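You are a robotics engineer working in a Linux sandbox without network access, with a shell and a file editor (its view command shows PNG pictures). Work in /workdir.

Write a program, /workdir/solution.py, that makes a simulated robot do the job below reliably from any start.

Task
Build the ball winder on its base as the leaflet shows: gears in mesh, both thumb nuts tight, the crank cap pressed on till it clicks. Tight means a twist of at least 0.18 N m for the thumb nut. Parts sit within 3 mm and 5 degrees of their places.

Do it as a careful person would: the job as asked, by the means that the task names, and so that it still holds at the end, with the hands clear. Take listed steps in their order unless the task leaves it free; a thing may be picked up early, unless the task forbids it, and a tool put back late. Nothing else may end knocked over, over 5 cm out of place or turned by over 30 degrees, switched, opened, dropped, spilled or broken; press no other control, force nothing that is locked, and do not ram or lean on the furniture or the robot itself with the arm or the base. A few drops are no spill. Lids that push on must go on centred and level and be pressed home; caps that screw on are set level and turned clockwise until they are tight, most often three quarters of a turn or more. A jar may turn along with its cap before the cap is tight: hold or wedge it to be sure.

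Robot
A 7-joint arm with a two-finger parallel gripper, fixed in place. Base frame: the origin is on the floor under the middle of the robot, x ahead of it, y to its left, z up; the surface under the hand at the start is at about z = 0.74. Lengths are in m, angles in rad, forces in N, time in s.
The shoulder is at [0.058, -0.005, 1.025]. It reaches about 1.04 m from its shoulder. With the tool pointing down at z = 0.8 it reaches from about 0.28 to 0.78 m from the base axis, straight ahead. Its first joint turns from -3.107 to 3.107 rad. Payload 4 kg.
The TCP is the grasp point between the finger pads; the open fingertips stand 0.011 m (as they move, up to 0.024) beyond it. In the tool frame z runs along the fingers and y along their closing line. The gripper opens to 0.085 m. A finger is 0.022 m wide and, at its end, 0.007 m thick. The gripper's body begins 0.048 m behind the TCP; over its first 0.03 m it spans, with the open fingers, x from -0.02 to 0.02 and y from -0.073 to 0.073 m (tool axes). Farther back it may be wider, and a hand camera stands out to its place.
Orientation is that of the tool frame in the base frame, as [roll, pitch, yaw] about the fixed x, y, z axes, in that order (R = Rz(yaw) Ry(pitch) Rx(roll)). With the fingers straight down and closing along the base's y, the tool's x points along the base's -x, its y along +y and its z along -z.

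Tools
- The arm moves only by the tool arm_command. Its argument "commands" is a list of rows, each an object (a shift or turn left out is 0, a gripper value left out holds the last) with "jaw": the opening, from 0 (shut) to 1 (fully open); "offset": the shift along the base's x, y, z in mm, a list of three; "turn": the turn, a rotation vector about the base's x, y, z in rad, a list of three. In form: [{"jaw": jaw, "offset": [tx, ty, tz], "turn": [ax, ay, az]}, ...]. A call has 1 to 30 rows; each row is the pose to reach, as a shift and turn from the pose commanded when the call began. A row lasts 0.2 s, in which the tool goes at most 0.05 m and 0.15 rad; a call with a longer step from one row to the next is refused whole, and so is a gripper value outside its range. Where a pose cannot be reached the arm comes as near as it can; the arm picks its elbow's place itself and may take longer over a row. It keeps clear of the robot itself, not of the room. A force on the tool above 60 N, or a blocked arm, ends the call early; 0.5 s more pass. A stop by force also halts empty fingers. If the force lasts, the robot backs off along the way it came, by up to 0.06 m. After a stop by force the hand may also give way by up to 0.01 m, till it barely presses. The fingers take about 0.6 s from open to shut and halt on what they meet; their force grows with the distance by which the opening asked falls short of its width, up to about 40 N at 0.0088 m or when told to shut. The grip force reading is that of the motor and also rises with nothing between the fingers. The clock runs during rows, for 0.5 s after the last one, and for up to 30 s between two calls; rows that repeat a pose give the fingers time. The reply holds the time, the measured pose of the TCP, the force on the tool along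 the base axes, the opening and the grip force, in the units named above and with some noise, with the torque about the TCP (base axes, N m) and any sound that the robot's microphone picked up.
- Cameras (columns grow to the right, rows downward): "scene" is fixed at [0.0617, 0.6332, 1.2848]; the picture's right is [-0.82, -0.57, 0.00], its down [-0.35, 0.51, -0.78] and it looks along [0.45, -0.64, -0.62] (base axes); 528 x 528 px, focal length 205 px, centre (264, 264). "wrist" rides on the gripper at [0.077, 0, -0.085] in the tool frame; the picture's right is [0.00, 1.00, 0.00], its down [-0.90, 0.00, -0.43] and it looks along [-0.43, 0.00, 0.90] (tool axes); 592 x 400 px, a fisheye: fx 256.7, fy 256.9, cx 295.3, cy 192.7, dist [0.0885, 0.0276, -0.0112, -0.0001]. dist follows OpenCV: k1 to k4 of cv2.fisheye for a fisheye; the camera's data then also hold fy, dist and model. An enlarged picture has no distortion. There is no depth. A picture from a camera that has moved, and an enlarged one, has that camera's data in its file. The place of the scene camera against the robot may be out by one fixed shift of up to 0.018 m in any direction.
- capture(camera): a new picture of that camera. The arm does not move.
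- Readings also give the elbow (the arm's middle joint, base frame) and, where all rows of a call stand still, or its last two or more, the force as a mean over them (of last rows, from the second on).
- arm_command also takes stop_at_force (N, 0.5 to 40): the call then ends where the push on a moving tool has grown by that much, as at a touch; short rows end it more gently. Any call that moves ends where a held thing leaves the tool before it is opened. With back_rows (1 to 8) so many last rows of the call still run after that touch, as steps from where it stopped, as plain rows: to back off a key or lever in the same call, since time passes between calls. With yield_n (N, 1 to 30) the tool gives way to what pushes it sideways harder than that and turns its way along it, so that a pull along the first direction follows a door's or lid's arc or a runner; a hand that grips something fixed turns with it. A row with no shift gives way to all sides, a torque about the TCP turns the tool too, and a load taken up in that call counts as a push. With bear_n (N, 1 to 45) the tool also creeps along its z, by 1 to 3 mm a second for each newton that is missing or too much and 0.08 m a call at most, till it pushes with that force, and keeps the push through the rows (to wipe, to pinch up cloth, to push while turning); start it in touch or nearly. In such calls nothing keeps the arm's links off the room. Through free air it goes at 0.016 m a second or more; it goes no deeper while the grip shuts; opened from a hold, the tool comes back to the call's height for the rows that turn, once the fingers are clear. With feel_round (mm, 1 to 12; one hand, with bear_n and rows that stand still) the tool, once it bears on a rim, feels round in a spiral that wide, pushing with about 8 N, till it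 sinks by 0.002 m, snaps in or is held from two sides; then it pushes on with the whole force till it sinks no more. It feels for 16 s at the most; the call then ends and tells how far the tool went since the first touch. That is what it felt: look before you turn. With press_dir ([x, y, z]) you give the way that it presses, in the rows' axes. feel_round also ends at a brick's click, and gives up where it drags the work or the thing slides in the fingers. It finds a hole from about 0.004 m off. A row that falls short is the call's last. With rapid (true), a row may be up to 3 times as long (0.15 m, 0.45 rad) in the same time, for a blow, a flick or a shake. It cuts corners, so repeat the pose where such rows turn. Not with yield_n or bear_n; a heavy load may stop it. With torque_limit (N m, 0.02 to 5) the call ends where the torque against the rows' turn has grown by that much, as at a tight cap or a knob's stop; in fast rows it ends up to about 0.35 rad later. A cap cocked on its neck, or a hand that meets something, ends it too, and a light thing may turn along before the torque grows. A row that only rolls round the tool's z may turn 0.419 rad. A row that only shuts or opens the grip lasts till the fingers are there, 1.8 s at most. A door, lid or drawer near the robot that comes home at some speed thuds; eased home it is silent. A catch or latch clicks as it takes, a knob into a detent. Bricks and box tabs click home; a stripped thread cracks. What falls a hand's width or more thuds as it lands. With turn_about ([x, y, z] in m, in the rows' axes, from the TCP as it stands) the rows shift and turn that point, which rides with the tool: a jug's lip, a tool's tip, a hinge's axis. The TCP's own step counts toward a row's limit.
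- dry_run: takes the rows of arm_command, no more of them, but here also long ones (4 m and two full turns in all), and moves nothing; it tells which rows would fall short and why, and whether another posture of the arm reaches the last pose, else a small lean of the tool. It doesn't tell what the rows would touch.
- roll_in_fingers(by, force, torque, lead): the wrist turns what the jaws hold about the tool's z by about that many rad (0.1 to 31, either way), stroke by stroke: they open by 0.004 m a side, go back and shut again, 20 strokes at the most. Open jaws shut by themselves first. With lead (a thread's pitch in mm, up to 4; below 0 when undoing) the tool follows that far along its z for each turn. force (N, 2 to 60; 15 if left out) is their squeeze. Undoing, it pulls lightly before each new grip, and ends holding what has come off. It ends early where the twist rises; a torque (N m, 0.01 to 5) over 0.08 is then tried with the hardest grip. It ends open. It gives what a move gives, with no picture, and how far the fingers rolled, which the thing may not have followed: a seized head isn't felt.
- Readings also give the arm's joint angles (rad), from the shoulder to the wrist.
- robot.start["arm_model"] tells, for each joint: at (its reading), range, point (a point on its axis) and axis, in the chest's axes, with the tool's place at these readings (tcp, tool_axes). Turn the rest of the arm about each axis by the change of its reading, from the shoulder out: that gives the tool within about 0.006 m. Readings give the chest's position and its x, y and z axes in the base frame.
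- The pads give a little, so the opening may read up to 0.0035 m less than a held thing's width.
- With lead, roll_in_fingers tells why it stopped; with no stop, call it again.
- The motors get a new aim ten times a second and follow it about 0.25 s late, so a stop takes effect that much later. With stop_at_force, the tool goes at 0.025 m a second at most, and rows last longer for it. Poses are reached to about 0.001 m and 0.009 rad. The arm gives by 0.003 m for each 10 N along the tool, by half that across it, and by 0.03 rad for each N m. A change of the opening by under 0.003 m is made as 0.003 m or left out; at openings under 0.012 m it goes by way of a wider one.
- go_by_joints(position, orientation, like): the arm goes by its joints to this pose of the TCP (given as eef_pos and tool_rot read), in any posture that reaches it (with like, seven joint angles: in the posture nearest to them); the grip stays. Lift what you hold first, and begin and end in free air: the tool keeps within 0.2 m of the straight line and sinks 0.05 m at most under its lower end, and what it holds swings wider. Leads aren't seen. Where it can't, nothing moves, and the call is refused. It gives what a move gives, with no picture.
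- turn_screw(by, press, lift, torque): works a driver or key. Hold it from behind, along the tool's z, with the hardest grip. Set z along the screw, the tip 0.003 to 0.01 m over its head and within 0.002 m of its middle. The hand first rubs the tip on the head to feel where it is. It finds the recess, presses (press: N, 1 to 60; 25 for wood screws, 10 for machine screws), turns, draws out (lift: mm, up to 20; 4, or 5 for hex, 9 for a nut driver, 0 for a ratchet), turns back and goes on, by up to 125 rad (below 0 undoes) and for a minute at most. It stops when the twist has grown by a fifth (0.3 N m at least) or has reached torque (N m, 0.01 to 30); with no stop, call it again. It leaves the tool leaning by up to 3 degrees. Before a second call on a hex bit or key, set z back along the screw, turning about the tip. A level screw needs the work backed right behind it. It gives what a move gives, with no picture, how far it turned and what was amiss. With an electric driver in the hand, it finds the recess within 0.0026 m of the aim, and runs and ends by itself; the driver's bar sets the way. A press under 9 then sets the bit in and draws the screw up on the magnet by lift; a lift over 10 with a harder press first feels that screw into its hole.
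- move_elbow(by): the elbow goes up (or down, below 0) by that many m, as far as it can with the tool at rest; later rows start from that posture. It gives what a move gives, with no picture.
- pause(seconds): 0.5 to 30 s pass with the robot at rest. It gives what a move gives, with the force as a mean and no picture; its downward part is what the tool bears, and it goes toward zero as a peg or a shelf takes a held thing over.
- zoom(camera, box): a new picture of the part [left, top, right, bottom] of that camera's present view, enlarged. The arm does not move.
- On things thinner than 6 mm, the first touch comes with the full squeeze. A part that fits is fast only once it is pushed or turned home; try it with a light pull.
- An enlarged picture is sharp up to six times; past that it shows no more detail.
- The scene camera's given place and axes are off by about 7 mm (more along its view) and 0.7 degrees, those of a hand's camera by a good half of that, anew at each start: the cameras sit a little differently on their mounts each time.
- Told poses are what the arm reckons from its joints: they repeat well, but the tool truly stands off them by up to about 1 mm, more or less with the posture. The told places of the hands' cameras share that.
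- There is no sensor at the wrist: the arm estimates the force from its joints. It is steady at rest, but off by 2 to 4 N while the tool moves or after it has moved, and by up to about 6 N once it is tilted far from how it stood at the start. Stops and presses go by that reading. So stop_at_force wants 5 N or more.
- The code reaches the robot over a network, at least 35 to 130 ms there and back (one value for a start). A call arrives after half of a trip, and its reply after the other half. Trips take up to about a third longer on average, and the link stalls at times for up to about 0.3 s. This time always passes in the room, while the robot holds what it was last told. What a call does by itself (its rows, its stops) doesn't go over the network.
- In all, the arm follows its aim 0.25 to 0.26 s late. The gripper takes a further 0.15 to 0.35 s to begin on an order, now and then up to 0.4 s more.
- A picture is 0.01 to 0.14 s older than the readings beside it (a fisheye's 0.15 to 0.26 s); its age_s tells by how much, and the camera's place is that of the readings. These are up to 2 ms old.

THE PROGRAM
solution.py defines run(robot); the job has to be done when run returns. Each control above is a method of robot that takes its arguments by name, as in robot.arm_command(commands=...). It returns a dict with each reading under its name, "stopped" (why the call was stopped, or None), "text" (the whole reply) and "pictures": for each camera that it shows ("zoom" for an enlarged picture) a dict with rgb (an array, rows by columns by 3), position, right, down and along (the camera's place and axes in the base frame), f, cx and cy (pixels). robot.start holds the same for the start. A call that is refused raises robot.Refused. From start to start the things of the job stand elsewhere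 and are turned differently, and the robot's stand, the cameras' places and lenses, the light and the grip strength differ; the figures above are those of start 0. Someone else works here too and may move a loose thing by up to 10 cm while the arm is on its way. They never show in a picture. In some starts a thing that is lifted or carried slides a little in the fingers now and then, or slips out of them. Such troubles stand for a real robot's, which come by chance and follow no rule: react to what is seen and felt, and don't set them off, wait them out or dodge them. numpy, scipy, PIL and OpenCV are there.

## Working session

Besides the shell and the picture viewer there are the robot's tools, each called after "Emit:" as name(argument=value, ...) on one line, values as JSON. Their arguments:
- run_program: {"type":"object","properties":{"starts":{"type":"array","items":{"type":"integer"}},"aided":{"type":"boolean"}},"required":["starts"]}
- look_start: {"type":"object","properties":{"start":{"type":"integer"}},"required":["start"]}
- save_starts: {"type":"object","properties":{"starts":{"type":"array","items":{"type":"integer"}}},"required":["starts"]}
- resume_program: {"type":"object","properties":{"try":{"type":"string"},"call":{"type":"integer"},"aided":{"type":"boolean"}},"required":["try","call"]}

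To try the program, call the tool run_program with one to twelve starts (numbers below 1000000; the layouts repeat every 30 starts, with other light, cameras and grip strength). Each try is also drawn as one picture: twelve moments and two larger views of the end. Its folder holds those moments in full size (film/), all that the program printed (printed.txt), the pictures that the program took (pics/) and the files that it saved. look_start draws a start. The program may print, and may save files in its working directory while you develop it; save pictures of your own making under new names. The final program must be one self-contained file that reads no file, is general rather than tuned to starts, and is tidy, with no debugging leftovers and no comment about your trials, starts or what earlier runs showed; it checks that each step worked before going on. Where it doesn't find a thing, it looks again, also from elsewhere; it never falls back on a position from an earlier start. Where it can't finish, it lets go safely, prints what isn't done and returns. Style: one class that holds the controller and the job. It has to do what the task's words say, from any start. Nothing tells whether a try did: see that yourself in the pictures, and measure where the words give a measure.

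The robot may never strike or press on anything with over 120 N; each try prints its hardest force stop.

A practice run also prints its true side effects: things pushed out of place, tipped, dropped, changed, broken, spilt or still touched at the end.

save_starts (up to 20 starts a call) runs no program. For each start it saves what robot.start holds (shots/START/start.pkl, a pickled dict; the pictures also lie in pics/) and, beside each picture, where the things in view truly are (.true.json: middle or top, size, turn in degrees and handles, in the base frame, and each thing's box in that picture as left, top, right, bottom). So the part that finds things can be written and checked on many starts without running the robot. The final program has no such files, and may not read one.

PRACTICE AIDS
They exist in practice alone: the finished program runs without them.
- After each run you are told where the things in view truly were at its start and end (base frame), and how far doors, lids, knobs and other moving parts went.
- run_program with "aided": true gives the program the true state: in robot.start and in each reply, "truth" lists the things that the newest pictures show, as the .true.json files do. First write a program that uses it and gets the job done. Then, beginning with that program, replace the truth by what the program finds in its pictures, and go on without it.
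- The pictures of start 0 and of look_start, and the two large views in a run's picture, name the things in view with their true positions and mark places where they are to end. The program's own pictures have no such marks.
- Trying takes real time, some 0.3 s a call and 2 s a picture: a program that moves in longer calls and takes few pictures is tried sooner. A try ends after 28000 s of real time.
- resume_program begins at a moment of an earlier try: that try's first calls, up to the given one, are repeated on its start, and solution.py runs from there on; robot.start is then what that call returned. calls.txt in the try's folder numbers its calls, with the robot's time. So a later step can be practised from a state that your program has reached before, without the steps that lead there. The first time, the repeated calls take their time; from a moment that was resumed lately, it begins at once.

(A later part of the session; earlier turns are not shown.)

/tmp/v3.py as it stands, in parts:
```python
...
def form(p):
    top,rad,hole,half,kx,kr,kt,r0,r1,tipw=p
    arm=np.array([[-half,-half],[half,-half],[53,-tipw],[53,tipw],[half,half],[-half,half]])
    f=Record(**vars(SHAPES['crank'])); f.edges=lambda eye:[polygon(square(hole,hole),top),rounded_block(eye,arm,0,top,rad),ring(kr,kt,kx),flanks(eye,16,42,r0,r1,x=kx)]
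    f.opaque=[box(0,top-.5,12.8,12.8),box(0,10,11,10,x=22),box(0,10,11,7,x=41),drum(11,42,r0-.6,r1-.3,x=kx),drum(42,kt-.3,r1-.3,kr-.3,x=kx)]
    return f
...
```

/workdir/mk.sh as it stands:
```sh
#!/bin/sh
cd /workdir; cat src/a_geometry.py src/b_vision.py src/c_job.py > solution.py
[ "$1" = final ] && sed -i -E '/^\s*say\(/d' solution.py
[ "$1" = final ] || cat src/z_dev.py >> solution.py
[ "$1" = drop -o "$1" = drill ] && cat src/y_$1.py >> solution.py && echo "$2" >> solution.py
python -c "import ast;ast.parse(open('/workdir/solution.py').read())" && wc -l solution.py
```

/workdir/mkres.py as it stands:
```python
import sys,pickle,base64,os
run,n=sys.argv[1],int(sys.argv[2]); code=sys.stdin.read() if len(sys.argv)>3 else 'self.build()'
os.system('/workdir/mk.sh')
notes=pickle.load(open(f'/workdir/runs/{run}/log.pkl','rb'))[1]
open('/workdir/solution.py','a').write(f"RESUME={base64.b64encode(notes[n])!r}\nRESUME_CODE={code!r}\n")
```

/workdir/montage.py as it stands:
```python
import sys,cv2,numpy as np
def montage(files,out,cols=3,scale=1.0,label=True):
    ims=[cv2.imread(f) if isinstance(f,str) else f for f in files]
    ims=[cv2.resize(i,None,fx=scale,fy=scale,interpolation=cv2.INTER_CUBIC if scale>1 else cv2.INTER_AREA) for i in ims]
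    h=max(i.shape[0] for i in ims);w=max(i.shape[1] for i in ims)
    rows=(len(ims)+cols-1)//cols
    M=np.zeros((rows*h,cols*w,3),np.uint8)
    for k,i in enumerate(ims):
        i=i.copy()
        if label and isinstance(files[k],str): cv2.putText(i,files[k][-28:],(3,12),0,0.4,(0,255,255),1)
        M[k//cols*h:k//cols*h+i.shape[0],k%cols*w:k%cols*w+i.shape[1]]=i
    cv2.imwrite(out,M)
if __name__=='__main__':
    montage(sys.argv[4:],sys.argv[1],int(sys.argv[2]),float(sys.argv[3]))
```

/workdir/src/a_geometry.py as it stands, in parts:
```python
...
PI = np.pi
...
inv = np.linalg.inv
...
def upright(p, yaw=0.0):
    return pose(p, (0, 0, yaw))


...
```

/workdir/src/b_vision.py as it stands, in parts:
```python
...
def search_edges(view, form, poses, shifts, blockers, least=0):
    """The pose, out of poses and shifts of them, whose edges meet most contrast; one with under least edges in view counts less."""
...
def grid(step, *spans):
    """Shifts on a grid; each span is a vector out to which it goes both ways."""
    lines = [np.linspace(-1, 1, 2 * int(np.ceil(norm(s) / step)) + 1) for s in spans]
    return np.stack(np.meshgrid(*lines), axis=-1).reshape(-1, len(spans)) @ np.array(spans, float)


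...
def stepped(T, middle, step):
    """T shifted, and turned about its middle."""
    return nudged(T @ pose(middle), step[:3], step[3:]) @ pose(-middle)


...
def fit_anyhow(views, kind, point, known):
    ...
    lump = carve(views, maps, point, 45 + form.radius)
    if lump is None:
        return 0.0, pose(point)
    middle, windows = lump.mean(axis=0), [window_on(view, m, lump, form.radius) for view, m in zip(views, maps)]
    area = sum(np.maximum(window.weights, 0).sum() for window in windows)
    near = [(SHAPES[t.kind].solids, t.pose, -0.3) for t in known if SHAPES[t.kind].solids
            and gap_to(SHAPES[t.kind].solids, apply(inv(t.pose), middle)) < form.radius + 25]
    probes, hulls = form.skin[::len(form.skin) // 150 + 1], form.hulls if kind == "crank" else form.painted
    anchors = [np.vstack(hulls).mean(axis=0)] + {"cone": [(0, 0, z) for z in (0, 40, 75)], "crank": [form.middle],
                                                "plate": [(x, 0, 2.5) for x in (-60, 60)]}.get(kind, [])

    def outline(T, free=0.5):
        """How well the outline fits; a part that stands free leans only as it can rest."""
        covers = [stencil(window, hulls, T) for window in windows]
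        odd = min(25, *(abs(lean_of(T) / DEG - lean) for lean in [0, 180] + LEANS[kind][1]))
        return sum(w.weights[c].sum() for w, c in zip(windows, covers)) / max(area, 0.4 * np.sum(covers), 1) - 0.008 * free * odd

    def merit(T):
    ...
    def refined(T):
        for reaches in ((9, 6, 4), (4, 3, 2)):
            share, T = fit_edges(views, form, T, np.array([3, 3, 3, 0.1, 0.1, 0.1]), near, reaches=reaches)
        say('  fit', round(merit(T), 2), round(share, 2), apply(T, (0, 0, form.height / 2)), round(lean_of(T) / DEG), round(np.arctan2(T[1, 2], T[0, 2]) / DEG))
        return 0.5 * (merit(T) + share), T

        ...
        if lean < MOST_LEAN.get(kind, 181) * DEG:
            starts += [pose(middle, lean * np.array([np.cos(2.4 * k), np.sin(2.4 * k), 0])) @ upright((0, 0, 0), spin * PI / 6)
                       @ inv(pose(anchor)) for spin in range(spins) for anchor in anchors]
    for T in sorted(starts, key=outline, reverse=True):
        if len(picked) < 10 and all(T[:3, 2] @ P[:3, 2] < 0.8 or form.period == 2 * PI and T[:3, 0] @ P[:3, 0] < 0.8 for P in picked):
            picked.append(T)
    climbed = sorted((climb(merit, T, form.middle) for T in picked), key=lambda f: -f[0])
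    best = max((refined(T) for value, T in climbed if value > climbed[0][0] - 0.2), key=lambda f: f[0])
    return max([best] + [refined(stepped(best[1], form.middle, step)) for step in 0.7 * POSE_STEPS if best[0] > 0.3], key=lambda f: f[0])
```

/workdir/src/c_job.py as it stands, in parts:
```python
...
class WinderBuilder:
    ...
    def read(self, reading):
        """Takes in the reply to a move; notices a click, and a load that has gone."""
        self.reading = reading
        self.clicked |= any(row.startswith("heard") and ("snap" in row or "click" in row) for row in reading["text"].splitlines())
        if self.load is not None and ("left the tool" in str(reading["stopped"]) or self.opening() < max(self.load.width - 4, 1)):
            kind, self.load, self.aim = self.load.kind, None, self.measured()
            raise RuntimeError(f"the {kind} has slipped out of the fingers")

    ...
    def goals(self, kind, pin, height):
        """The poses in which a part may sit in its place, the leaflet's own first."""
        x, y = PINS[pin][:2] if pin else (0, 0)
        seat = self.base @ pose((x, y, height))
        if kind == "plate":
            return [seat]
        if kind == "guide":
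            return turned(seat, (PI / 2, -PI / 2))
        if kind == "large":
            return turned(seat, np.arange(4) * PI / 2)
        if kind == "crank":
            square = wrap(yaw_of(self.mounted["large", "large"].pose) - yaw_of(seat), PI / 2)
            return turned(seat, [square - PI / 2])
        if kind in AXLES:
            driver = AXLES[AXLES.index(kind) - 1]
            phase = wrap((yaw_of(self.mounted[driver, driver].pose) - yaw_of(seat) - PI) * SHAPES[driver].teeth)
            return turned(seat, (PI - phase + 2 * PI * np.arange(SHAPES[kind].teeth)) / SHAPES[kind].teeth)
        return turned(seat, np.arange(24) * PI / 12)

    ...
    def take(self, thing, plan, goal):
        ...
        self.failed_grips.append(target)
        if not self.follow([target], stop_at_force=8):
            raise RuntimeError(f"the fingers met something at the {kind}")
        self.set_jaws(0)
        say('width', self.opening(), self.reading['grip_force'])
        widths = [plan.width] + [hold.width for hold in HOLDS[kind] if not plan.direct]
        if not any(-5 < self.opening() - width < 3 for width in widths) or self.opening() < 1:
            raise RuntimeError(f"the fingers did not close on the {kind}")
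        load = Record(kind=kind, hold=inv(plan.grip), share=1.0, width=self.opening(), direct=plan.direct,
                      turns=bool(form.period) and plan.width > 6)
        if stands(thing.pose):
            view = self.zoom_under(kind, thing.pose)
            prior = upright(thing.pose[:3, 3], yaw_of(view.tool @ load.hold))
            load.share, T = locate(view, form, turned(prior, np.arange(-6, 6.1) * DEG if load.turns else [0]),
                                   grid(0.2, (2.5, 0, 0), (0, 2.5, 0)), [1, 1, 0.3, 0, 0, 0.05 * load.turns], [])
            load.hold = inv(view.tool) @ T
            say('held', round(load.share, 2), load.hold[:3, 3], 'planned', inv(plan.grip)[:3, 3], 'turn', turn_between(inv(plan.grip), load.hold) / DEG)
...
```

```bash
cd /workdir; grep -v ' fit ' runs/035_start34/say.txt | cut -c1-200; echo "self.persist(self.mount_part,*STEPS[5]); self.stand_clear()" | python mkres.py 033_start1 212 x
```

```text
[8] measure plate [667.74 121.88 750.74]
[8] measured plate 0.88 [669.12 122.11 747.16] 20 -89
[8] take plate [634.72  17.23 764.9   73.99   0.08  -2.32] 51.587 False 253
[12] width 39.7 40.6
[13] put down plate 0 [605.81  26.52 765.6    3.48   0.     0.  ]
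[15] lower -0.3 [0.0, -1.0, 1.3] 
[25] measure plate [545.28 236.86 743.75]
[25] measured plate 0.55 [532.58 238.26 739.87] 0 36
[26] examine plate [1.0] [541.53 244.67 740.  ] -144.3 moved [8.93 6.44]
[26] take plate [540.13  26.94 763.99   8.79  -0.     0.  ] 52.0 True 82
[30] width 40.0 40.5
[31] held 0.97 [-0.34 -0.05 23.92] planned [ 0.   -0.   23.99] turn [-0.3  -0.12 -0.08]
[31] goal [525.39   0.05 804.02  89.87   0.12   0.3 ]
[33] load 0.97 0.87 [-0.04 -0.04  0.  ] -0.0
[33]   slid? 0.86 [ 0.06 -0.04  0.04] [-0.02 -0.14  0.01]
[33] sight 0.84 [-0.1 -0.2 -0. ]
[33] align [ -0.04  -0.17 -11.94] [ 1.48 -1.09  2.46]
[35] load 0.97 0.91 [-0.04  0.01 -0.  ] -0.0
[35] sight 0.85 [-0.03 -0.19 -0.  ]
[35] align [-0.22 -0.02  0.37] [ 1.37  0.97 -6.09]
[37] lower 0.5 [-1.1, -0.9, 3.0] 
[40] sight 0.87 [-0.42 -0.25  0.  ]
[40] confirm plate 0.91 [0.6  0.4  0.59] 0.1
1809 solution.py
```

Emit:
resume_program(try="033_start1", call=212, aided=true)

```text
start 1: the program ran to its end; ended at 978 s after 196 calls; force stops 0; side effects: bw bridge is still touched; picture: runs/036_start1/film.png
truly, at the start (base frame, m): large gear middle [0.61, 0.438, 0.76], turned 107.0 degrees; middle gear middle [0.476, 0.372, 0.75], turned 72.0 degrees; small gear middle [0.465, 0.225, 0.76], turned -11.0 degrees; bridge plate middle [0.737, 0.355, 0.754], turned -86.0 degrees; spacer middle [0.508, 0.073, 0.752], turned -99.0 degrees; spacer middle [0.498, 0.115, 0.752], turned -40.0 degrees; crank middle [0.542, -0.173, 0.764], turned 2.0 degrees; winding cone middle [0.733, 0.049, 0.784], turned 70.0 degrees; yarn guide middle [0.751, -0.158, 0.791], turned -119.0 degrees; thumb nut middle [0.766, 0.155, 0.747], turned 116.0 degrees; crank cap middle [0.399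, -0.079, 0.748], turned 151.0 degrees
truly, at the end (base frame, m): large gear middle [0.635, 0.105, 0.778], turned 0.0 degrees; middle gear middle [0.635, 0.168, 0.768], turned 120.0 degrees; small gear middle [0.635, 0.206, 0.778], turned 120.0 degrees; bridge plate middle [0.485, 0.177, 0.743], turned -105.0 degrees; spacer middle [0.635, 0.036, 0.768], turned -8.0 degrees; spacer middle [0.635, 0.266, 0.768], turned -129.0 degrees; crank middle [0.542, -0.173, 0.764], turned 2.0 degrees; winding cone middle [0.733, 0.049, 0.784], turned 70.0 degrees; yarn guide middle [0.751, -0.158, 0.791], turned -119.0 degrees; thumb nut middle [0.766, 0.155, 0.747], turned 116.0 degrees; plate rest middle [0.739, 0.355, 0.746], turned -86.0 degrees
Mishap: the plate has slid in the fingers
Mishap: the plate is not between the fingers
Mishap: the plate is not between the fingers
Mishap: the plate is not between the fingers
Mishap: the plate is not between the fingers
Mishap: the plate is not between the fingers
Mishap: the plate is not between the fingers
LookupError: no way was found to go on
cpu 175 calls 196 time 977.4
```

```bash
cd /workdir; grep -v ' fit ' runs/036_start1/say.txt | cut -c1-200
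```

```text
[8] measure plate [709.91 276.87 758.59]
[8] measured plate 0.85 [709.24 276.8  754.82] 7 -91
[8] take plate [715.36  24.69 776.66  64.8   -0.13   0.66] 52.304 True 147
[12] width 40.5 34.5
[13] goal [597.72  16.71 801.76  73.36  -0.    -6.  ]
[15] load 1.0 0.64 [-0.02  0.29  0.03] -0.1
[15]   slid? 0.7 [0.09 0.3  0.46] [ 0.09 -0.14  0.01]
[15] TROUBLE the plate has slid in the fingers
[15] put down plate 0 [473.71  24.74 765.6   50.36  -0.     0.  ]
[17] lower -1.5 [1.1, -1.6, 0.8] 
[23] recovered [('plate', [485.0, 177.0], 0.99), ('cap', [398.0, -79.0], 0.71), ('cone', [733.0, 47.0], 0.96), ('nut', [766.0, 154.0], 0.93), ('crank', [523.0, -175.0], 0.86), ('guide', [753.0, -162.0
[31] measure plate [484.61 176.93 743.75]
[31] measured plate 0.46 [473.98 135.35 740.46] 1 75
[32] examine plate [0.32] [475.98 142.51 740.  ] 75.2 moved [1.95 7.16]
[32] take plate [435.59  18.1  763.99  57.08   0.    -0.  ] 52.0 True 86
[36] width 39.9 34.7
[37] held 0.3 [-0.11  0.33 23.9 ] planned [ 0.   -0.   23.99] turn [-0.12  0.24 -0.23]
[37] TROUBLE the plate is not between the fingers
[41] recovered [('plate', [474.0, 135.0], 0.97), ('cap', [398.0, -79.0], 0.69), ('cone', [733.0, 49.0], 0.94), ('nut', [766.0, 154.0], 0.91), ('crank', [523.0, -175.0], 0.84), ('guide', [753.0, -162.0
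[49] measure plate [474.03 135.34 743.75]
[49] measured plate 0.11 [451.44  49.47 741.25] 1 -105
[64] map [('cap', [398.0, -79.0], 0.65), ('nut', [756.0, -248.0], 0.93), ('cone', [732.0, 49.0], 0.92), ('nut', [765.0, 157.0], 0.9), ('guide', [751.0, -157.0], 0.85), ('crank', [523.0, -175.0], 0.82)
[72] measure plate [487.97 179.47 755.75]
[72] measured plate 0.49 [474.23 135.73 740.62] 1 75
[73] examine plate [0.31] [474.13 135.06 740.  ] 75.3 moved [-0.16 -0.67]
[73] take plate [ 435.96   18.14  763.99 -122.87    0.     -0.  ] 52.0 True 90
[77] width 39.9 34.9
[78] held 0.3 [-0.54  0.29 23.28] planned [ 0.   -0.   23.99] turn [ 0.12 -0.22  0.09]
[78] TROUBLE the plate is not between the fingers
[82] recovered [('plate', [474.0, 136.0], np.float64(0.8)), ('cap', [398.0, -79.0], 0.63), ('cone', [734.0, 48.0], 0.94), ('nut', [756.0, -248.0], 0.91), ('nut', [767.0, 154.0], 0.91), ('guide', [751.
[90] measure plate [474.29 135.73 743.75]
[90] measured plate 0.16 [451.3   49.12 740.84] 1 -105
[105] map [('cap', [398.0, -79.0], 0.59), ('nut', [756.0, -248.0], 0.92), ('cone', [733.0, 48.0], 0.91), ('nut', [765.0, 157.0], 0.89), ('guide', [752.0, -158.0], 0.83), ('crank', [523.0, -175.0], 0.8
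[113] measure plate [487.28 167.01 755.75]
[113] measured plate 0.52 [479.57 156.27 740.54] 1 -105
[114] examine plate [0.34] [480.31 158.57 740.  ] 75.3 moved [0.7  2.31]
[114] take plate [447.76  20.43 763.99  54.84   0.    -0.  ] 52.0 True 83
[118] width 39.9 34.7
[119] held 0.31 [-1.51  0.25 23.63] planned [ 0.   -0.   23.99] turn [ 0.02  0.06 -0.25]
[119] TROUBLE the plate is not between the fingers
[123] recovered [('plate', [480.0, 156.0], np.float64(0.8)), ('cap', [398.0, -79.0], 0.58), ('cone', [735.0, 48.0], 0.93), ('nut', [765.0, 154.0], 0.91), ('nut', [756.0, -248.0], 0.9), ('guide', [752.
[131] measure plate [479.61 156.26 743.75]
[131] measured plate 0.46 [478.36 152.89 740.13] 1 -105
[132] examine plate [0.33] [479.85 158.25 740.  ] 75.4 moved [1.44 5.37]
[132] take plate [ 445.47   20.07  763.99 -124.75    0.     -0.  ] 52.0 True 94
[136] width 39.9 34.9
[137] held 0.27 [-0.9   0.3  24.14] planned [ 0.   -0.   23.99] turn [ 0.13 -0.01 -0.09]
[137] TROUBLE the plate is not between the fingers
[141] recovered [('plate', [478.0, 153.0], np.float64(0.79)), ('cap', [398.0, -79.0], 0.57), ('cone', [735.0, 48.0], 0.91), ('nut', [765.0, 154.0], 0.89), ('nut', [756.0, -248.0], 0.88), ('guide', [75
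[149] measure plate [478.41 152.88 743.75]
[149] measured plate 0.43 [473.37 135.05 740.63] 1 75
[150] examine plate [0.31] [473.08 134.39 740.  ] 75.3 moved [-0.33 -0.66]
[150] take plate [423.4   15.59 763.99  59.7    0.    -0.  ] 52.0 True 109
[154] width 39.9 35.1
[155] held 0.27 [21.35  0.25 24.09] planned [22.   -0.   23.99] turn [-0.1   0.01 -0.1 ]
[155] TROUBLE the plate is not between the fingers
[159] recovered [('plate', [473.0, 135.0], np.float64(0.77)), ('cap', [398.0, -79.0], 0.56), ('cone', [733.0, 49.0], 0.93), ('nut', [764.0, 155.0], 0.91), ('nut', [756.0, -248.0], 0.86), ('crank', [52
[167] measure plate [473.41 135.04 743.75]
[167] measured plate 0.14 [455.7   66.58 740.43] 1 75
[182] map [('cap', [398.0, -79.0], 0.52), ('nut', [756.0, -248.0], 0.94), ('cone', [733.0, 49.0], 0.91), ('nut', [766.0, 157.0], 0.9), ('guide', [751.0, -157.0], 0.83), ('crank', [523.0, -175.0], 0.83
[190] measure plate [486.39 165.87 755.75]
[190] measured plate 0.48 [473.57 135.08 740.5 ] 1 75
[191] examine plate [0.32] [473.41 134.27 740.  ] 75.4 moved [-0.21 -0.81]
[191] take plate [ 423.64   15.58  763.99 -120.19    0.     -0.  ] 52.0 True 112
[195] width 39.9 34.6
[196] held 0.28 [-22.67   0.31  23.84] planned [-22.     0.    23.99] turn [-0.02  0.05  0.13]
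[196] TROUBLE the plate is not between the fingers
Traceback (most recent call last):
  File "solution.py", line 1798, in run
    exec(RESUME_CODE, globals() | {'self': w})
    ~~~~^^^^^^^^^^^^^^^^^^^^^^^^^^^^^^^^^^^^^^
  File "<string>", line 1, in <module>
  File "solution.py", line 1724, in persist
    raise LookupError("no way was found to go on")
LookupError: no way was found to go on
```

```bash
cd /workdir; python t_any.py 036_start1:31:72 | cut -c1-200
```

```text
Traceback (most recent call last):
  File "/workdir/t_any.py", line 18, in <module>
    for c,kind,point,views,known,tr in cases(run):
                                       ~~~~~^^^^^
  File "/workdir/t_any.py", line 8, in cases
    s=state(n,c-1); s2=state(n,c)
  File "/workdir/dev.py", line 33, in state
    k=max(k for k in notes if isinstance(k,int) and k<=n); return Record(**pickle.loads(notes[k]))
ValueError: max() iterable argument is empty
```

View /tmp/m.png

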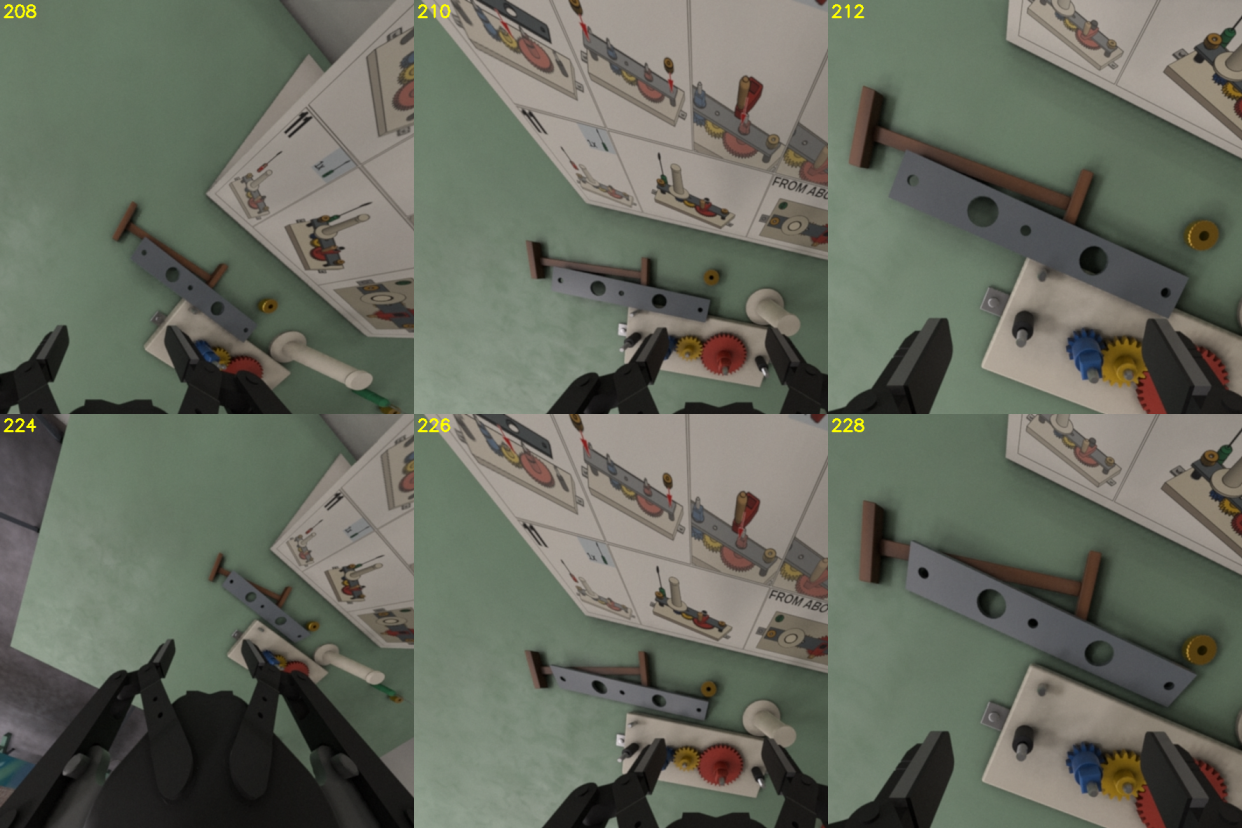

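```bash
cd /workdir; sed -i 's/k=max(k for k in notes if isinstance(k,int) and k<=n); return/ks=[k for k in notes if isinstance(k,int)]; k=max([k for k in ks if k<=n] or [min(ks)]); return/' dev.py; python t_any.py 036_start1:31:72 | grep -v ' fit ' | cut -c1-200
```

```text
036_start1 31 plate 0.46 [474.01 135.34 742.96] 1 TRUE ('bridge plate', [0.485, 0.178, 0.742], 0, -105.0, [0.74, 0.745]) 15.9
036_start1 72 plate 0.49 [474.26 135.7  743.12] 1 TRUE ('bridge plate', [0.485, 0.178, 0.742], 0, -105.0, [0.74, 0.745]) 14.2
```

View /tmp/m.png

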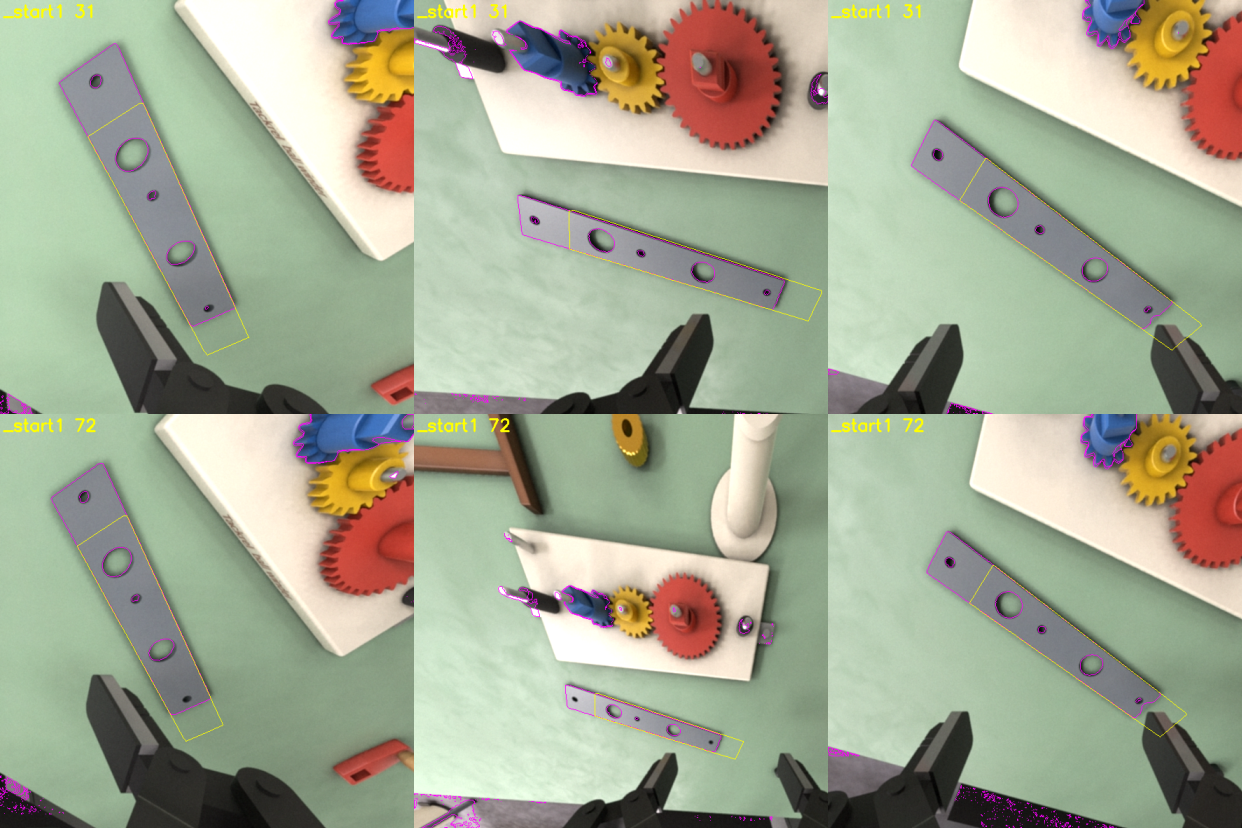

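```bash
cd /workdir; python - <<'E'
p='src/b_vision.py'; s=open(p).read()
s=s.replace(''', "crank": [form.middle],
                                                "plate": [(x, 0, 2.5) for x in (-60, 60)]}.get(kind, [])''',''', "crank": [form.middle]}.get(kind, [])''')
s=s.replace('''    return max([best] + [refined(stepped(''','''    if kind == "plate":
        along = [best[1] @ upright((x, 0, 0), turn) for x in range(-108, 109, 12) for turn in (0, PI)]
        best = max(best, refined(search_edges(views[-1], form, along, grid(0.5, 6 * best[1][:3, 0]), near)[1]), key=lambda f: f[0])
    return max([best] + [refined(stepped(''')
open(p,'w').write(s)
p='src/c_job.py'; s=open(p).read()
s=s.replace("hold=inv(plan.grip), share=1.0,","hold=inv(plan.grip), share=0.8,")
open(p,'w').write(s)
E
python t_any.py 036_start1 033_start1:212:228:252:277:301 035_start34 033_start34:262:279 | grep -v ' fit ' | cut -c1-200
```

```text
036_start1 8 plate 0.85 [709.53 276.8  757.3 ] 7 TRUE ('bridge plate', [0.71, 0.278, 0.757], 7, -91.0, [0.752, 0.762]) 18.5
036_start1 31 plate 0.84 [485.14 177.25 742.59] 0 TRUE ('bridge plate', [0.485, 0.178, 0.742], 0, -105.0, [0.74, 0.745]) 15.2
036_start1 49 plate 0.72 [485.17 177.4  742.66] 0 TRUE ('bridge plate', [0.485, 0.178, 0.742], 0, -105.0, [0.74, 0.745]) 11.4
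036_start1 72 plate 0.85 [485.32 177.34 742.42] 0 TRUE ('bridge plate', [0.485, 0.178, 0.742], 0, -105.0, [0.74, 0.745]) 14.0
036_start1 90 plate 0.73 [484.97 177.02 742.59] 0 TRUE ('bridge plate', [0.485, 0.177, 0.742], 0, -105.0, [0.74, 0.745]) 11.1
036_start1 113 plate 0.86 [485.12 176.98 742.58] 0 TRUE ('bridge plate', [0.485, 0.177, 0.742], 0, -105.0, [0.74, 0.745]) 13.4
036_start1 131 plate 0.84 [484.67 176.72 742.45] 0 TRUE ('bridge plate', [0.485, 0.177, 0.742], 0, -105.0, [0.74, 0.745]) 14.6
036_start1 149 plate 0.84 [484.46 177.02 742.75] 0 TRUE ('bridge plate', [0.485, 0.178, 0.742], 0, -105.0, [0.74, 0.745]) 16.5
036_start1 167 plate 0.72 [484.65 176.92 742.63] 0 TRUE ('bridge plate', [0.485, 0.177, 0.742], 0, -105.0, [0.74, 0.745]) 12.3
036_start1 190 plate 0.86 [484.62 177.02 742.36] 0 TRUE ('bridge plate', [0.485, 0.177, 0.742], 0, -105.0, [0.74, 0.745]) 14.1
033_start1 212 plate 0.83 [709.77 276.87 757.34] 7 TRUE ('bridge plate', [0.71, 0.278, 0.757], 7, -91.0, [0.752, 0.762]) 18.5
033_start1 228 plate 0.84 [729.47 278.39 750.33] 21 TRUE ('bridge plate', [0.73, 0.279, 0.75], 22, -91.0, [0.74, 0.759]) 20.9
033_start1 252 plate 0.83 [729.69 278.22 750.43] 21 TRUE ('bridge plate', [0.73, 0.279, 0.75], 22, -91.0, [0.74, 0.759]) 14.9
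033_start1 277 plate 0.75 [729.47 278.2  750.37] 21 TRUE ('bridge plate', [0.73, 0.279, 0.75], 22, -91.0, [0.74, 0.759]) 18.9
033_start1 301 plate 0.82 [729.52 278.69 750.25] 21 TRUE ('bridge plate', [0.73, 0.279, 0.75], 22, -91.0, [0.74, 0.759]) 14.9
035_start34 8 plate 0.88 [668.25 122.09 749.51] 20 TRUE ('bridge plate', [0.668, 0.122, 0.749], 20, -89.0, [0.74, 0.758]) 13.3
035_start34 25 plate 0.82 [541.68 244.72 742.43] 0 TRUE ('bridge plate', [0.542, 0.245, 0.742], 0, -144.0, [0.74, 0.745]) 15.1
033_start34 262 plate 0.88 [668.17 121.89 749.57] 20 TRUE ('bridge plate', [0.668, 0.122, 0.749], 20, -89.0, [0.74, 0.758]) 16.2
033_start34 279 plate 0.89 [668.8  122.82 742.8 ] 0 TRUE ('bridge plate', [0.669, 0.123, 0.742], 0, -83.0, [0.74, 0.745]) 15.4
```

```bash
cd /workdir; ./mk.sh drop "DROP_SEED=5; DROP_P={'*':0,'plate':1,'crank':0.4,'cone':0.4,'guide':0.4,'cap':0.3,'nut':0.2}; DROP_AT=(10,240)"
```

```text
1839 solution.py
```

Emit:
run_program(starts=[3,6,11,15,20,24], aided=true)

```text
start 3: the program ran to its end; ended at 612 s after 248 calls; force stops 0; side effects: none; picture: runs/037_start3/film.png
truly, at the start (base frame, m): large gear middle [0.441, 0.216, 0.76], turned -108.0 degrees; middle gear middle [0.54, 0.448, 0.75], turned 178.0 degrees; small gear middle [0.613, 0.344, 0.76], turned 28.0 degrees; bridge plate middle [0.76, 0.34, 0.754], turned -90.0 degrees; spacer middle [0.919, -0.136, 0.752], turned 43.0 degrees; spacer middle [0.704, -0.28, 0.752], turned 21.0 degrees; crank middle [0.521, -0.226, 0.764], turned 69.0 degrees; winding cone middle [0.532, 0.056, 0.784], turned 122.0 degrees; yarn guide middle [0.766, -0.207, 0.791], turned -59.0 degrees; thumb nut middle [0.689, -0.194, 0.747], turned -101.0 degrees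; thumb nut middle [0.583, -0.127, 0.747], turned 178.0 degrees; crank cap middle [0.344, -0.111, 0.748], turned 121.0 degrees; leaflet middle [0.907, 0.133, 0.873], turned -91.0 degrees
truly, at the end (base frame, m): large gear middle [0.635, 0.055, 0.778], turned -88.0 degrees; middle gear middle [0.635, 0.118, 0.768], turned -141.0 degrees; small gear middle [0.635, 0.156, 0.778], turned 90.0 degrees; bridge plate middle [0.719, 0.108, 0.742], turned -90.0 degrees; spacer middle [0.635, 0.215, 0.768], turned 66.0 degrees; spacer middle [0.636, -0.015, 0.768], turned -9.0 degrees; crank middle [0.521, -0.226, 0.764], turned 69.0 degrees; winding cone middle [0.532, 0.056, 0.784], turned 122.0 degrees; yarn guide middle [0.766, -0.207, 0.791], turned -59.0 degrees; thumb nut middle [0.689, -0.194, 0.747], turned -101.0 degrees; thumb nut middle [0.583, -0.127, 0.747], turned 178.0 degrees; crank cap middle [0.344, -0.111, 0.748], turned 121.0 degrees; leaflet middle [0.907, 0.133, 0.873], turned -91.0 degrees; plate rest middle [0.76, 0.34, 0.746], turned -90.0 degrees
Mishap: dropped on purpose
Mishap: there is no room to grip the plate
Mishap: there is no room to grip the plate
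Mishap: there is no room to grip the plate
Mishap: there is no room to grip the plate
Mishap: there is no room to grip the plate
Mishap: there is no room to grip the plate
Stopped: no way was found to go on. Not mounted: plate, nut (right), nut (left), crank (large), cap (large), cone (small), guide (corner).
cpu 235 calls 248 time 612.0

start 6: the program ran to its end; ended at 1048 s after 469 calls; force stops 0; side effects: none; picture: runs/037_start6/film.png
truly, at the start (base frame, m): large gear middle [0.558, 0.463, 0.76], turned -86.0 degrees; middle gear middle [0.448, 0.331, 0.75], turned -163.0 degrees; small gear middle [0.475, 0.176, 0.76], turned 15.0 degrees; bridge plate middle [0.679, 0.361, 0.754], turned -85.0 degrees; spacer middle [0.765, -0.018, 0.752], turned 50.0 degrees; spacer middle [0.843, -0.295, 0.752], turned -144.0 degrees; crank middle [0.527, -0.094, 0.764], turned 130.0 degrees; winding cone middle [0.793, -0.371, 0.784], turned 106.0 degrees; yarn guide middle [0.572, -0.249, 0.791], turned -75.0 degrees; thumb nut middle [0.5, 0.081, 0.747], turned -30.0 degrees; thumb nut middle [0.565, -0.303, 0.747], turned 26.0 degrees; crank cap middle [0.503, -0.204, 0.748], turned -74.0 degrees
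truly, at the end (base frame, m): large gear middle [0.635, 0.005, 0.779], turned -90.0 degrees; middle gear middle [0.635, 0.068, 0.768], turned -118.0 degrees; bridge plate middle [0.635, 0.05, 0.782], turned -90.0 degrees; spacer middle [0.635, 0.165, 0.768], turned -70.0 degrees; crank middle [0.614, 0.005, 0.809], turned -180.0 degrees; winding cone middle [0.635, 0.105, 0.83], turned 173.0 degrees; yarn guide middle [0.682, 0.168, 0.807], turned -90.0 degrees; thumb nut middle [0.635, -0.065, 0.792], turned -74.0 degrees; thumb nut middle [0.635, 0.165, 0.792], turned 121.0 degrees; crank cap middle [0.635, 0.005, 0.808], turned -70.0 degrees; plate rest middle [0.678, 0.361, 0.746], turned -85.0 degrees; leaflet middle [0.926, 0.062, 0.873], turned -90.0 degrees
Mishap: dropped on purpose
Mishap: dropped on purpose
The ball winder is built.
cpu 197 calls 469 time 1048.0

start 11: the program ran to its end; ended at 1208 s after 541 calls; force stops 0; side effects: none; picture: runs/037_start11/film.png
truly, at the start (base frame, m): large gear middle [0.455, 0.378, 0.76], turned 32.0 degrees; middle gear middle [0.607, 0.431, 0.75], turned -6.0 degrees; small gear middle [0.559, 0.259, 0.76], turned 66.0 degrees; bridge plate middle [0.725, 0.303, 0.754], turned -94.0 degrees; spacer middle [0.509, 0.017, 0.752], turned -122.0 degrees; spacer middle [0.7, -0.203, 0.752], turned 51.0 degrees; crank middle [0.353, -0.067, 0.764], turned 71.0 degrees; winding cone middle [0.68, -0.12, 0.784], turned 89.0 degrees; yarn guide middle [0.503, -0.177, 0.791], turned -66.0 degrees; crank cap middle [0.782, -0.195, 0.748], turned -72.0 degrees; plate rest middle [0.725, 0.303, 0.746], turned -94.0 degrees
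truly, at the end (base frame, m): large gear middle [0.585, 0.005, 0.779], turned 0.0 degrees; middle gear middle [0.585, 0.068, 0.768], turned 40.0 degrees; bridge plate middle [0.585, 0.05, 0.782], turned -90.0 degrees; crank middle [0.564, 0.005, 0.809], turned -180.0 degrees; winding cone middle [0.585, 0.106, 0.83], turned 119.0 degrees; yarn guide middle [0.632, 0.168, 0.807], turned -90.0 degrees; thumb nut middle [0.585, -0.065, 0.792], turned -104.0 degrees; thumb nut middle [0.585, 0.165, 0.792], turned -89.0 degrees; crank cap middle [0.585, 0.005, 0.808], turned -59.0 degrees; plate rest middle [0.724, 0.303, 0.746], turned -94.0 degrees; leaflet middle [0.878, 0.099, 0.873], turned -90.0 degrees
Mishap: dropped on purpose
Mishap: dropped on purpose
The ball winder is built.
cpu 200 calls 541 time 1208.1

start 15: the program ran to its end; ended at 1237 s after 540 calls; force stops 0; side effects: none; picture: runs/037_start15/film.png
truly, at the start (base frame, m): large gear middle [0.419, 0.204, 0.76], turned 28.0 degrees; middle gear middle [0.522, 0.355, 0.75], turned 90.0 degrees; small gear middle [0.54, 0.252, 0.76], turned -63.0 degrees; bridge plate middle [0.699, 0.282, 0.754], turned -89.0 degrees; spacer middle [0.437, -0.145, 0.752], turned 148.0 degrees; spacer middle [0.694, -0.379, 0.752], turned -105.0 degrees; crank middle [0.716, -0.126, 0.764], turned -92.0 degrees; winding cone middle [0.465, -0.068, 0.784], turned -82.0 degrees; yarn guide middle [0.652, -0.365, 0.791], turned -106.0 degrees; thumb nut middle [0.678, -0.016, 0.747], turned -27.0 degrees; thumb nut middle [0.803, -0.264, 0.747], turned 110.0 degrees; crank cap middle [0.708, -0.209, 0.748], turned -44.0 degrees
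truly, at the end (base frame, m): large gear middle [0.585, -0.045, 0.779], turned 5.0 degrees; middle gear middle [0.585, 0.018, 0.768], turned 128.0 degrees; bridge plate middle [0.586, 0.0, 0.782], turned -90.0 degrees; crank middle [0.563, -0.046, 0.809], turned -175.0 degrees; winding cone middle [0.585, 0.055, 0.83], turned -67.0 degrees; yarn guide middle [0.632, 0.118, 0.807], turned -90.0 degrees; thumb nut middle [0.585, -0.115, 0.792], turned -57.0 degrees; thumb nut middle [0.585, 0.115, 0.792], turned 93.0 degrees; crank cap middle [0.585, -0.045, 0.808], turned 0.0 degrees; plate rest middle [0.7, 0.282, 0.746], turned -89.0 degrees; leaflet middle [0.884, 0.0, 0.873], turned -90.0 degrees
Mishap: the fingers did not close on the middle
Mishap: dropped on purpose
Mishap: the plate has slipped out of the fingers
Mishap: dropped on purpose
Mishap: dropped on purpose
Mishap: the guide has slipped out of the fingers
The ball winder is built.
cpu 241 calls 540 time 1237.1

start 20: the program ran to its end; ended at 1642 s after 716 calls; force stops 0; side effects: none; picture: runs/037_start20/film.png
truly, at the start (base frame, m): large gear middle [0.431, 0.134, 0.76], turned -179.0 degrees; middle gear middle [0.568, 0.363, 0.75], turned 115.0 degrees; small gear middle [0.409, 0.254, 0.76], turned 154.0 degrees; bridge plate middle [0.702, 0.369, 0.754], turned -102.0 degrees; spacer middle [0.634, -0.079, 0.752], turned 122.0 degrees; spacer middle [0.506, 0.08, 0.752], turned -74.0 degrees; crank middle [0.349, -0.159, 0.764], turned 89.0 degrees; winding cone middle [0.519, -0.096, 0.784], turned 42.0 degrees; yarn guide middle [0.656, -0.297, 0.791], turned -125.0 degrees; thumb nut middle [0.665, 0.063, 0.747], turned 38.0 degrees; thumb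 nut middle [0.495, -0.353, 0.747], turned -34.0 degrees; crank cap middle [0.552, -0.244, 0.748], turned 179.0 degrees
truly, at the end (base frame, m): large gear middle [0.585, 0.055, 0.779], turned 71.0 degrees; middle gear middle [0.585, 0.118, 0.768], turned -162.0 degrees; bridge plate middle [0.585, 0.1, 0.782], turned -90.0 degrees; crank middle [0.565, 0.062, 0.809], turned 161.0 degrees; winding cone middle [0.585, 0.156, 0.83], turned 65.0 degrees; yarn guide middle [0.632, 0.218, 0.807], turned 91.0 degrees; thumb nut middle [0.585, 0.215, 0.792], turned -36.0 degrees; thumb nut middle [0.585, -0.015, 0.792], turned -140.0 degrees; crank cap middle [0.585, 0.055, 0.808], turned -124.0 degrees; plate rest middle [0.702, 0.369, 0.746], turned -102.0 degrees; leaflet middle [0.875, 0.135, 0.873], turned -92.0 degrees
Mishap: dropped on purpose
Mishap: dropped on purpose
Mishap: the nut has slipped out of the fingers
Mishap: dropped on purpose
Mishap: the cone does not go home
Mishap: dropped on purpose
Mishap: the guide has slipped out of the fingers
The ball winder is built.
cpu 293 calls 716 time 1641.8

start 24: the program ran to its end; ended at 1068 s after 474 calls; force stops 0; side effects: none; picture: runs/037_start24/film.png
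truly, at the start (base frame, m): large gear middle [0.431, 0.333, 0.76], turned 130.0 degrees; middle gear middle [0.669, 0.587, 0.75], turned 83.0 degrees; small gear middle [0.429, 0.559, 0.76], turned -65.0 degrees; bridge plate middle [0.695, 0.372, 0.754], turned -88.0 degrees; spacer middle [0.663, 0.037, 0.752], turned 134.0 degrees; spacer middle [0.718, 0.004, 0.752], turned -169.0 degrees; crank middle [0.741, -0.215, 0.764], turned -178.0 degrees; winding cone middle [0.578, -0.033, 0.784], turned -161.0 degrees; yarn guide middle [0.666, -0.081, 0.791], turned -52.0 degrees; thumb nut middle [0.519, -0.162, 0.747], turned 77.0 degrees; thumb nut middle [0.525, -0.21, 0.747], turned -20.0 degrees; crank cap middle [0.635, -0.191, 0.748], turned 3.0 degrees
truly, at the end (base frame, m): large gear middle [0.585, 0.155, 0.779], turned 94.0 degrees; middle gear middle [0.585, 0.218, 0.768], turned 94.0 degrees; bridge plate middle [0.585, 0.2, 0.782], turned -90.0 degrees; crank middle [0.563, 0.154, 0.809], turned -176.0 degrees; winding cone middle [0.585, 0.256, 0.83], turned -108.0 degrees; yarn guide middle [0.632, 0.318, 0.807], turned -90.0 degrees; thumb nut middle [0.585, 0.085, 0.792], turned 104.0 degrees; thumb nut middle [0.585, 0.315, 0.792], turned 14.0 degrees; crank cap middle [0.585, 0.155, 0.808], turned 20.0 degrees; plate rest middle [0.695, 0.372, 0.746], turned -88.0 degrees; leaflet middle [0.884, 0.2, 0.873], turned -90.0 degrees
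Mishap: dropped on purpose
Mishap: dropped on purpose
The ball winder is built.
cpu 178 calls 474 time 1068.3
```

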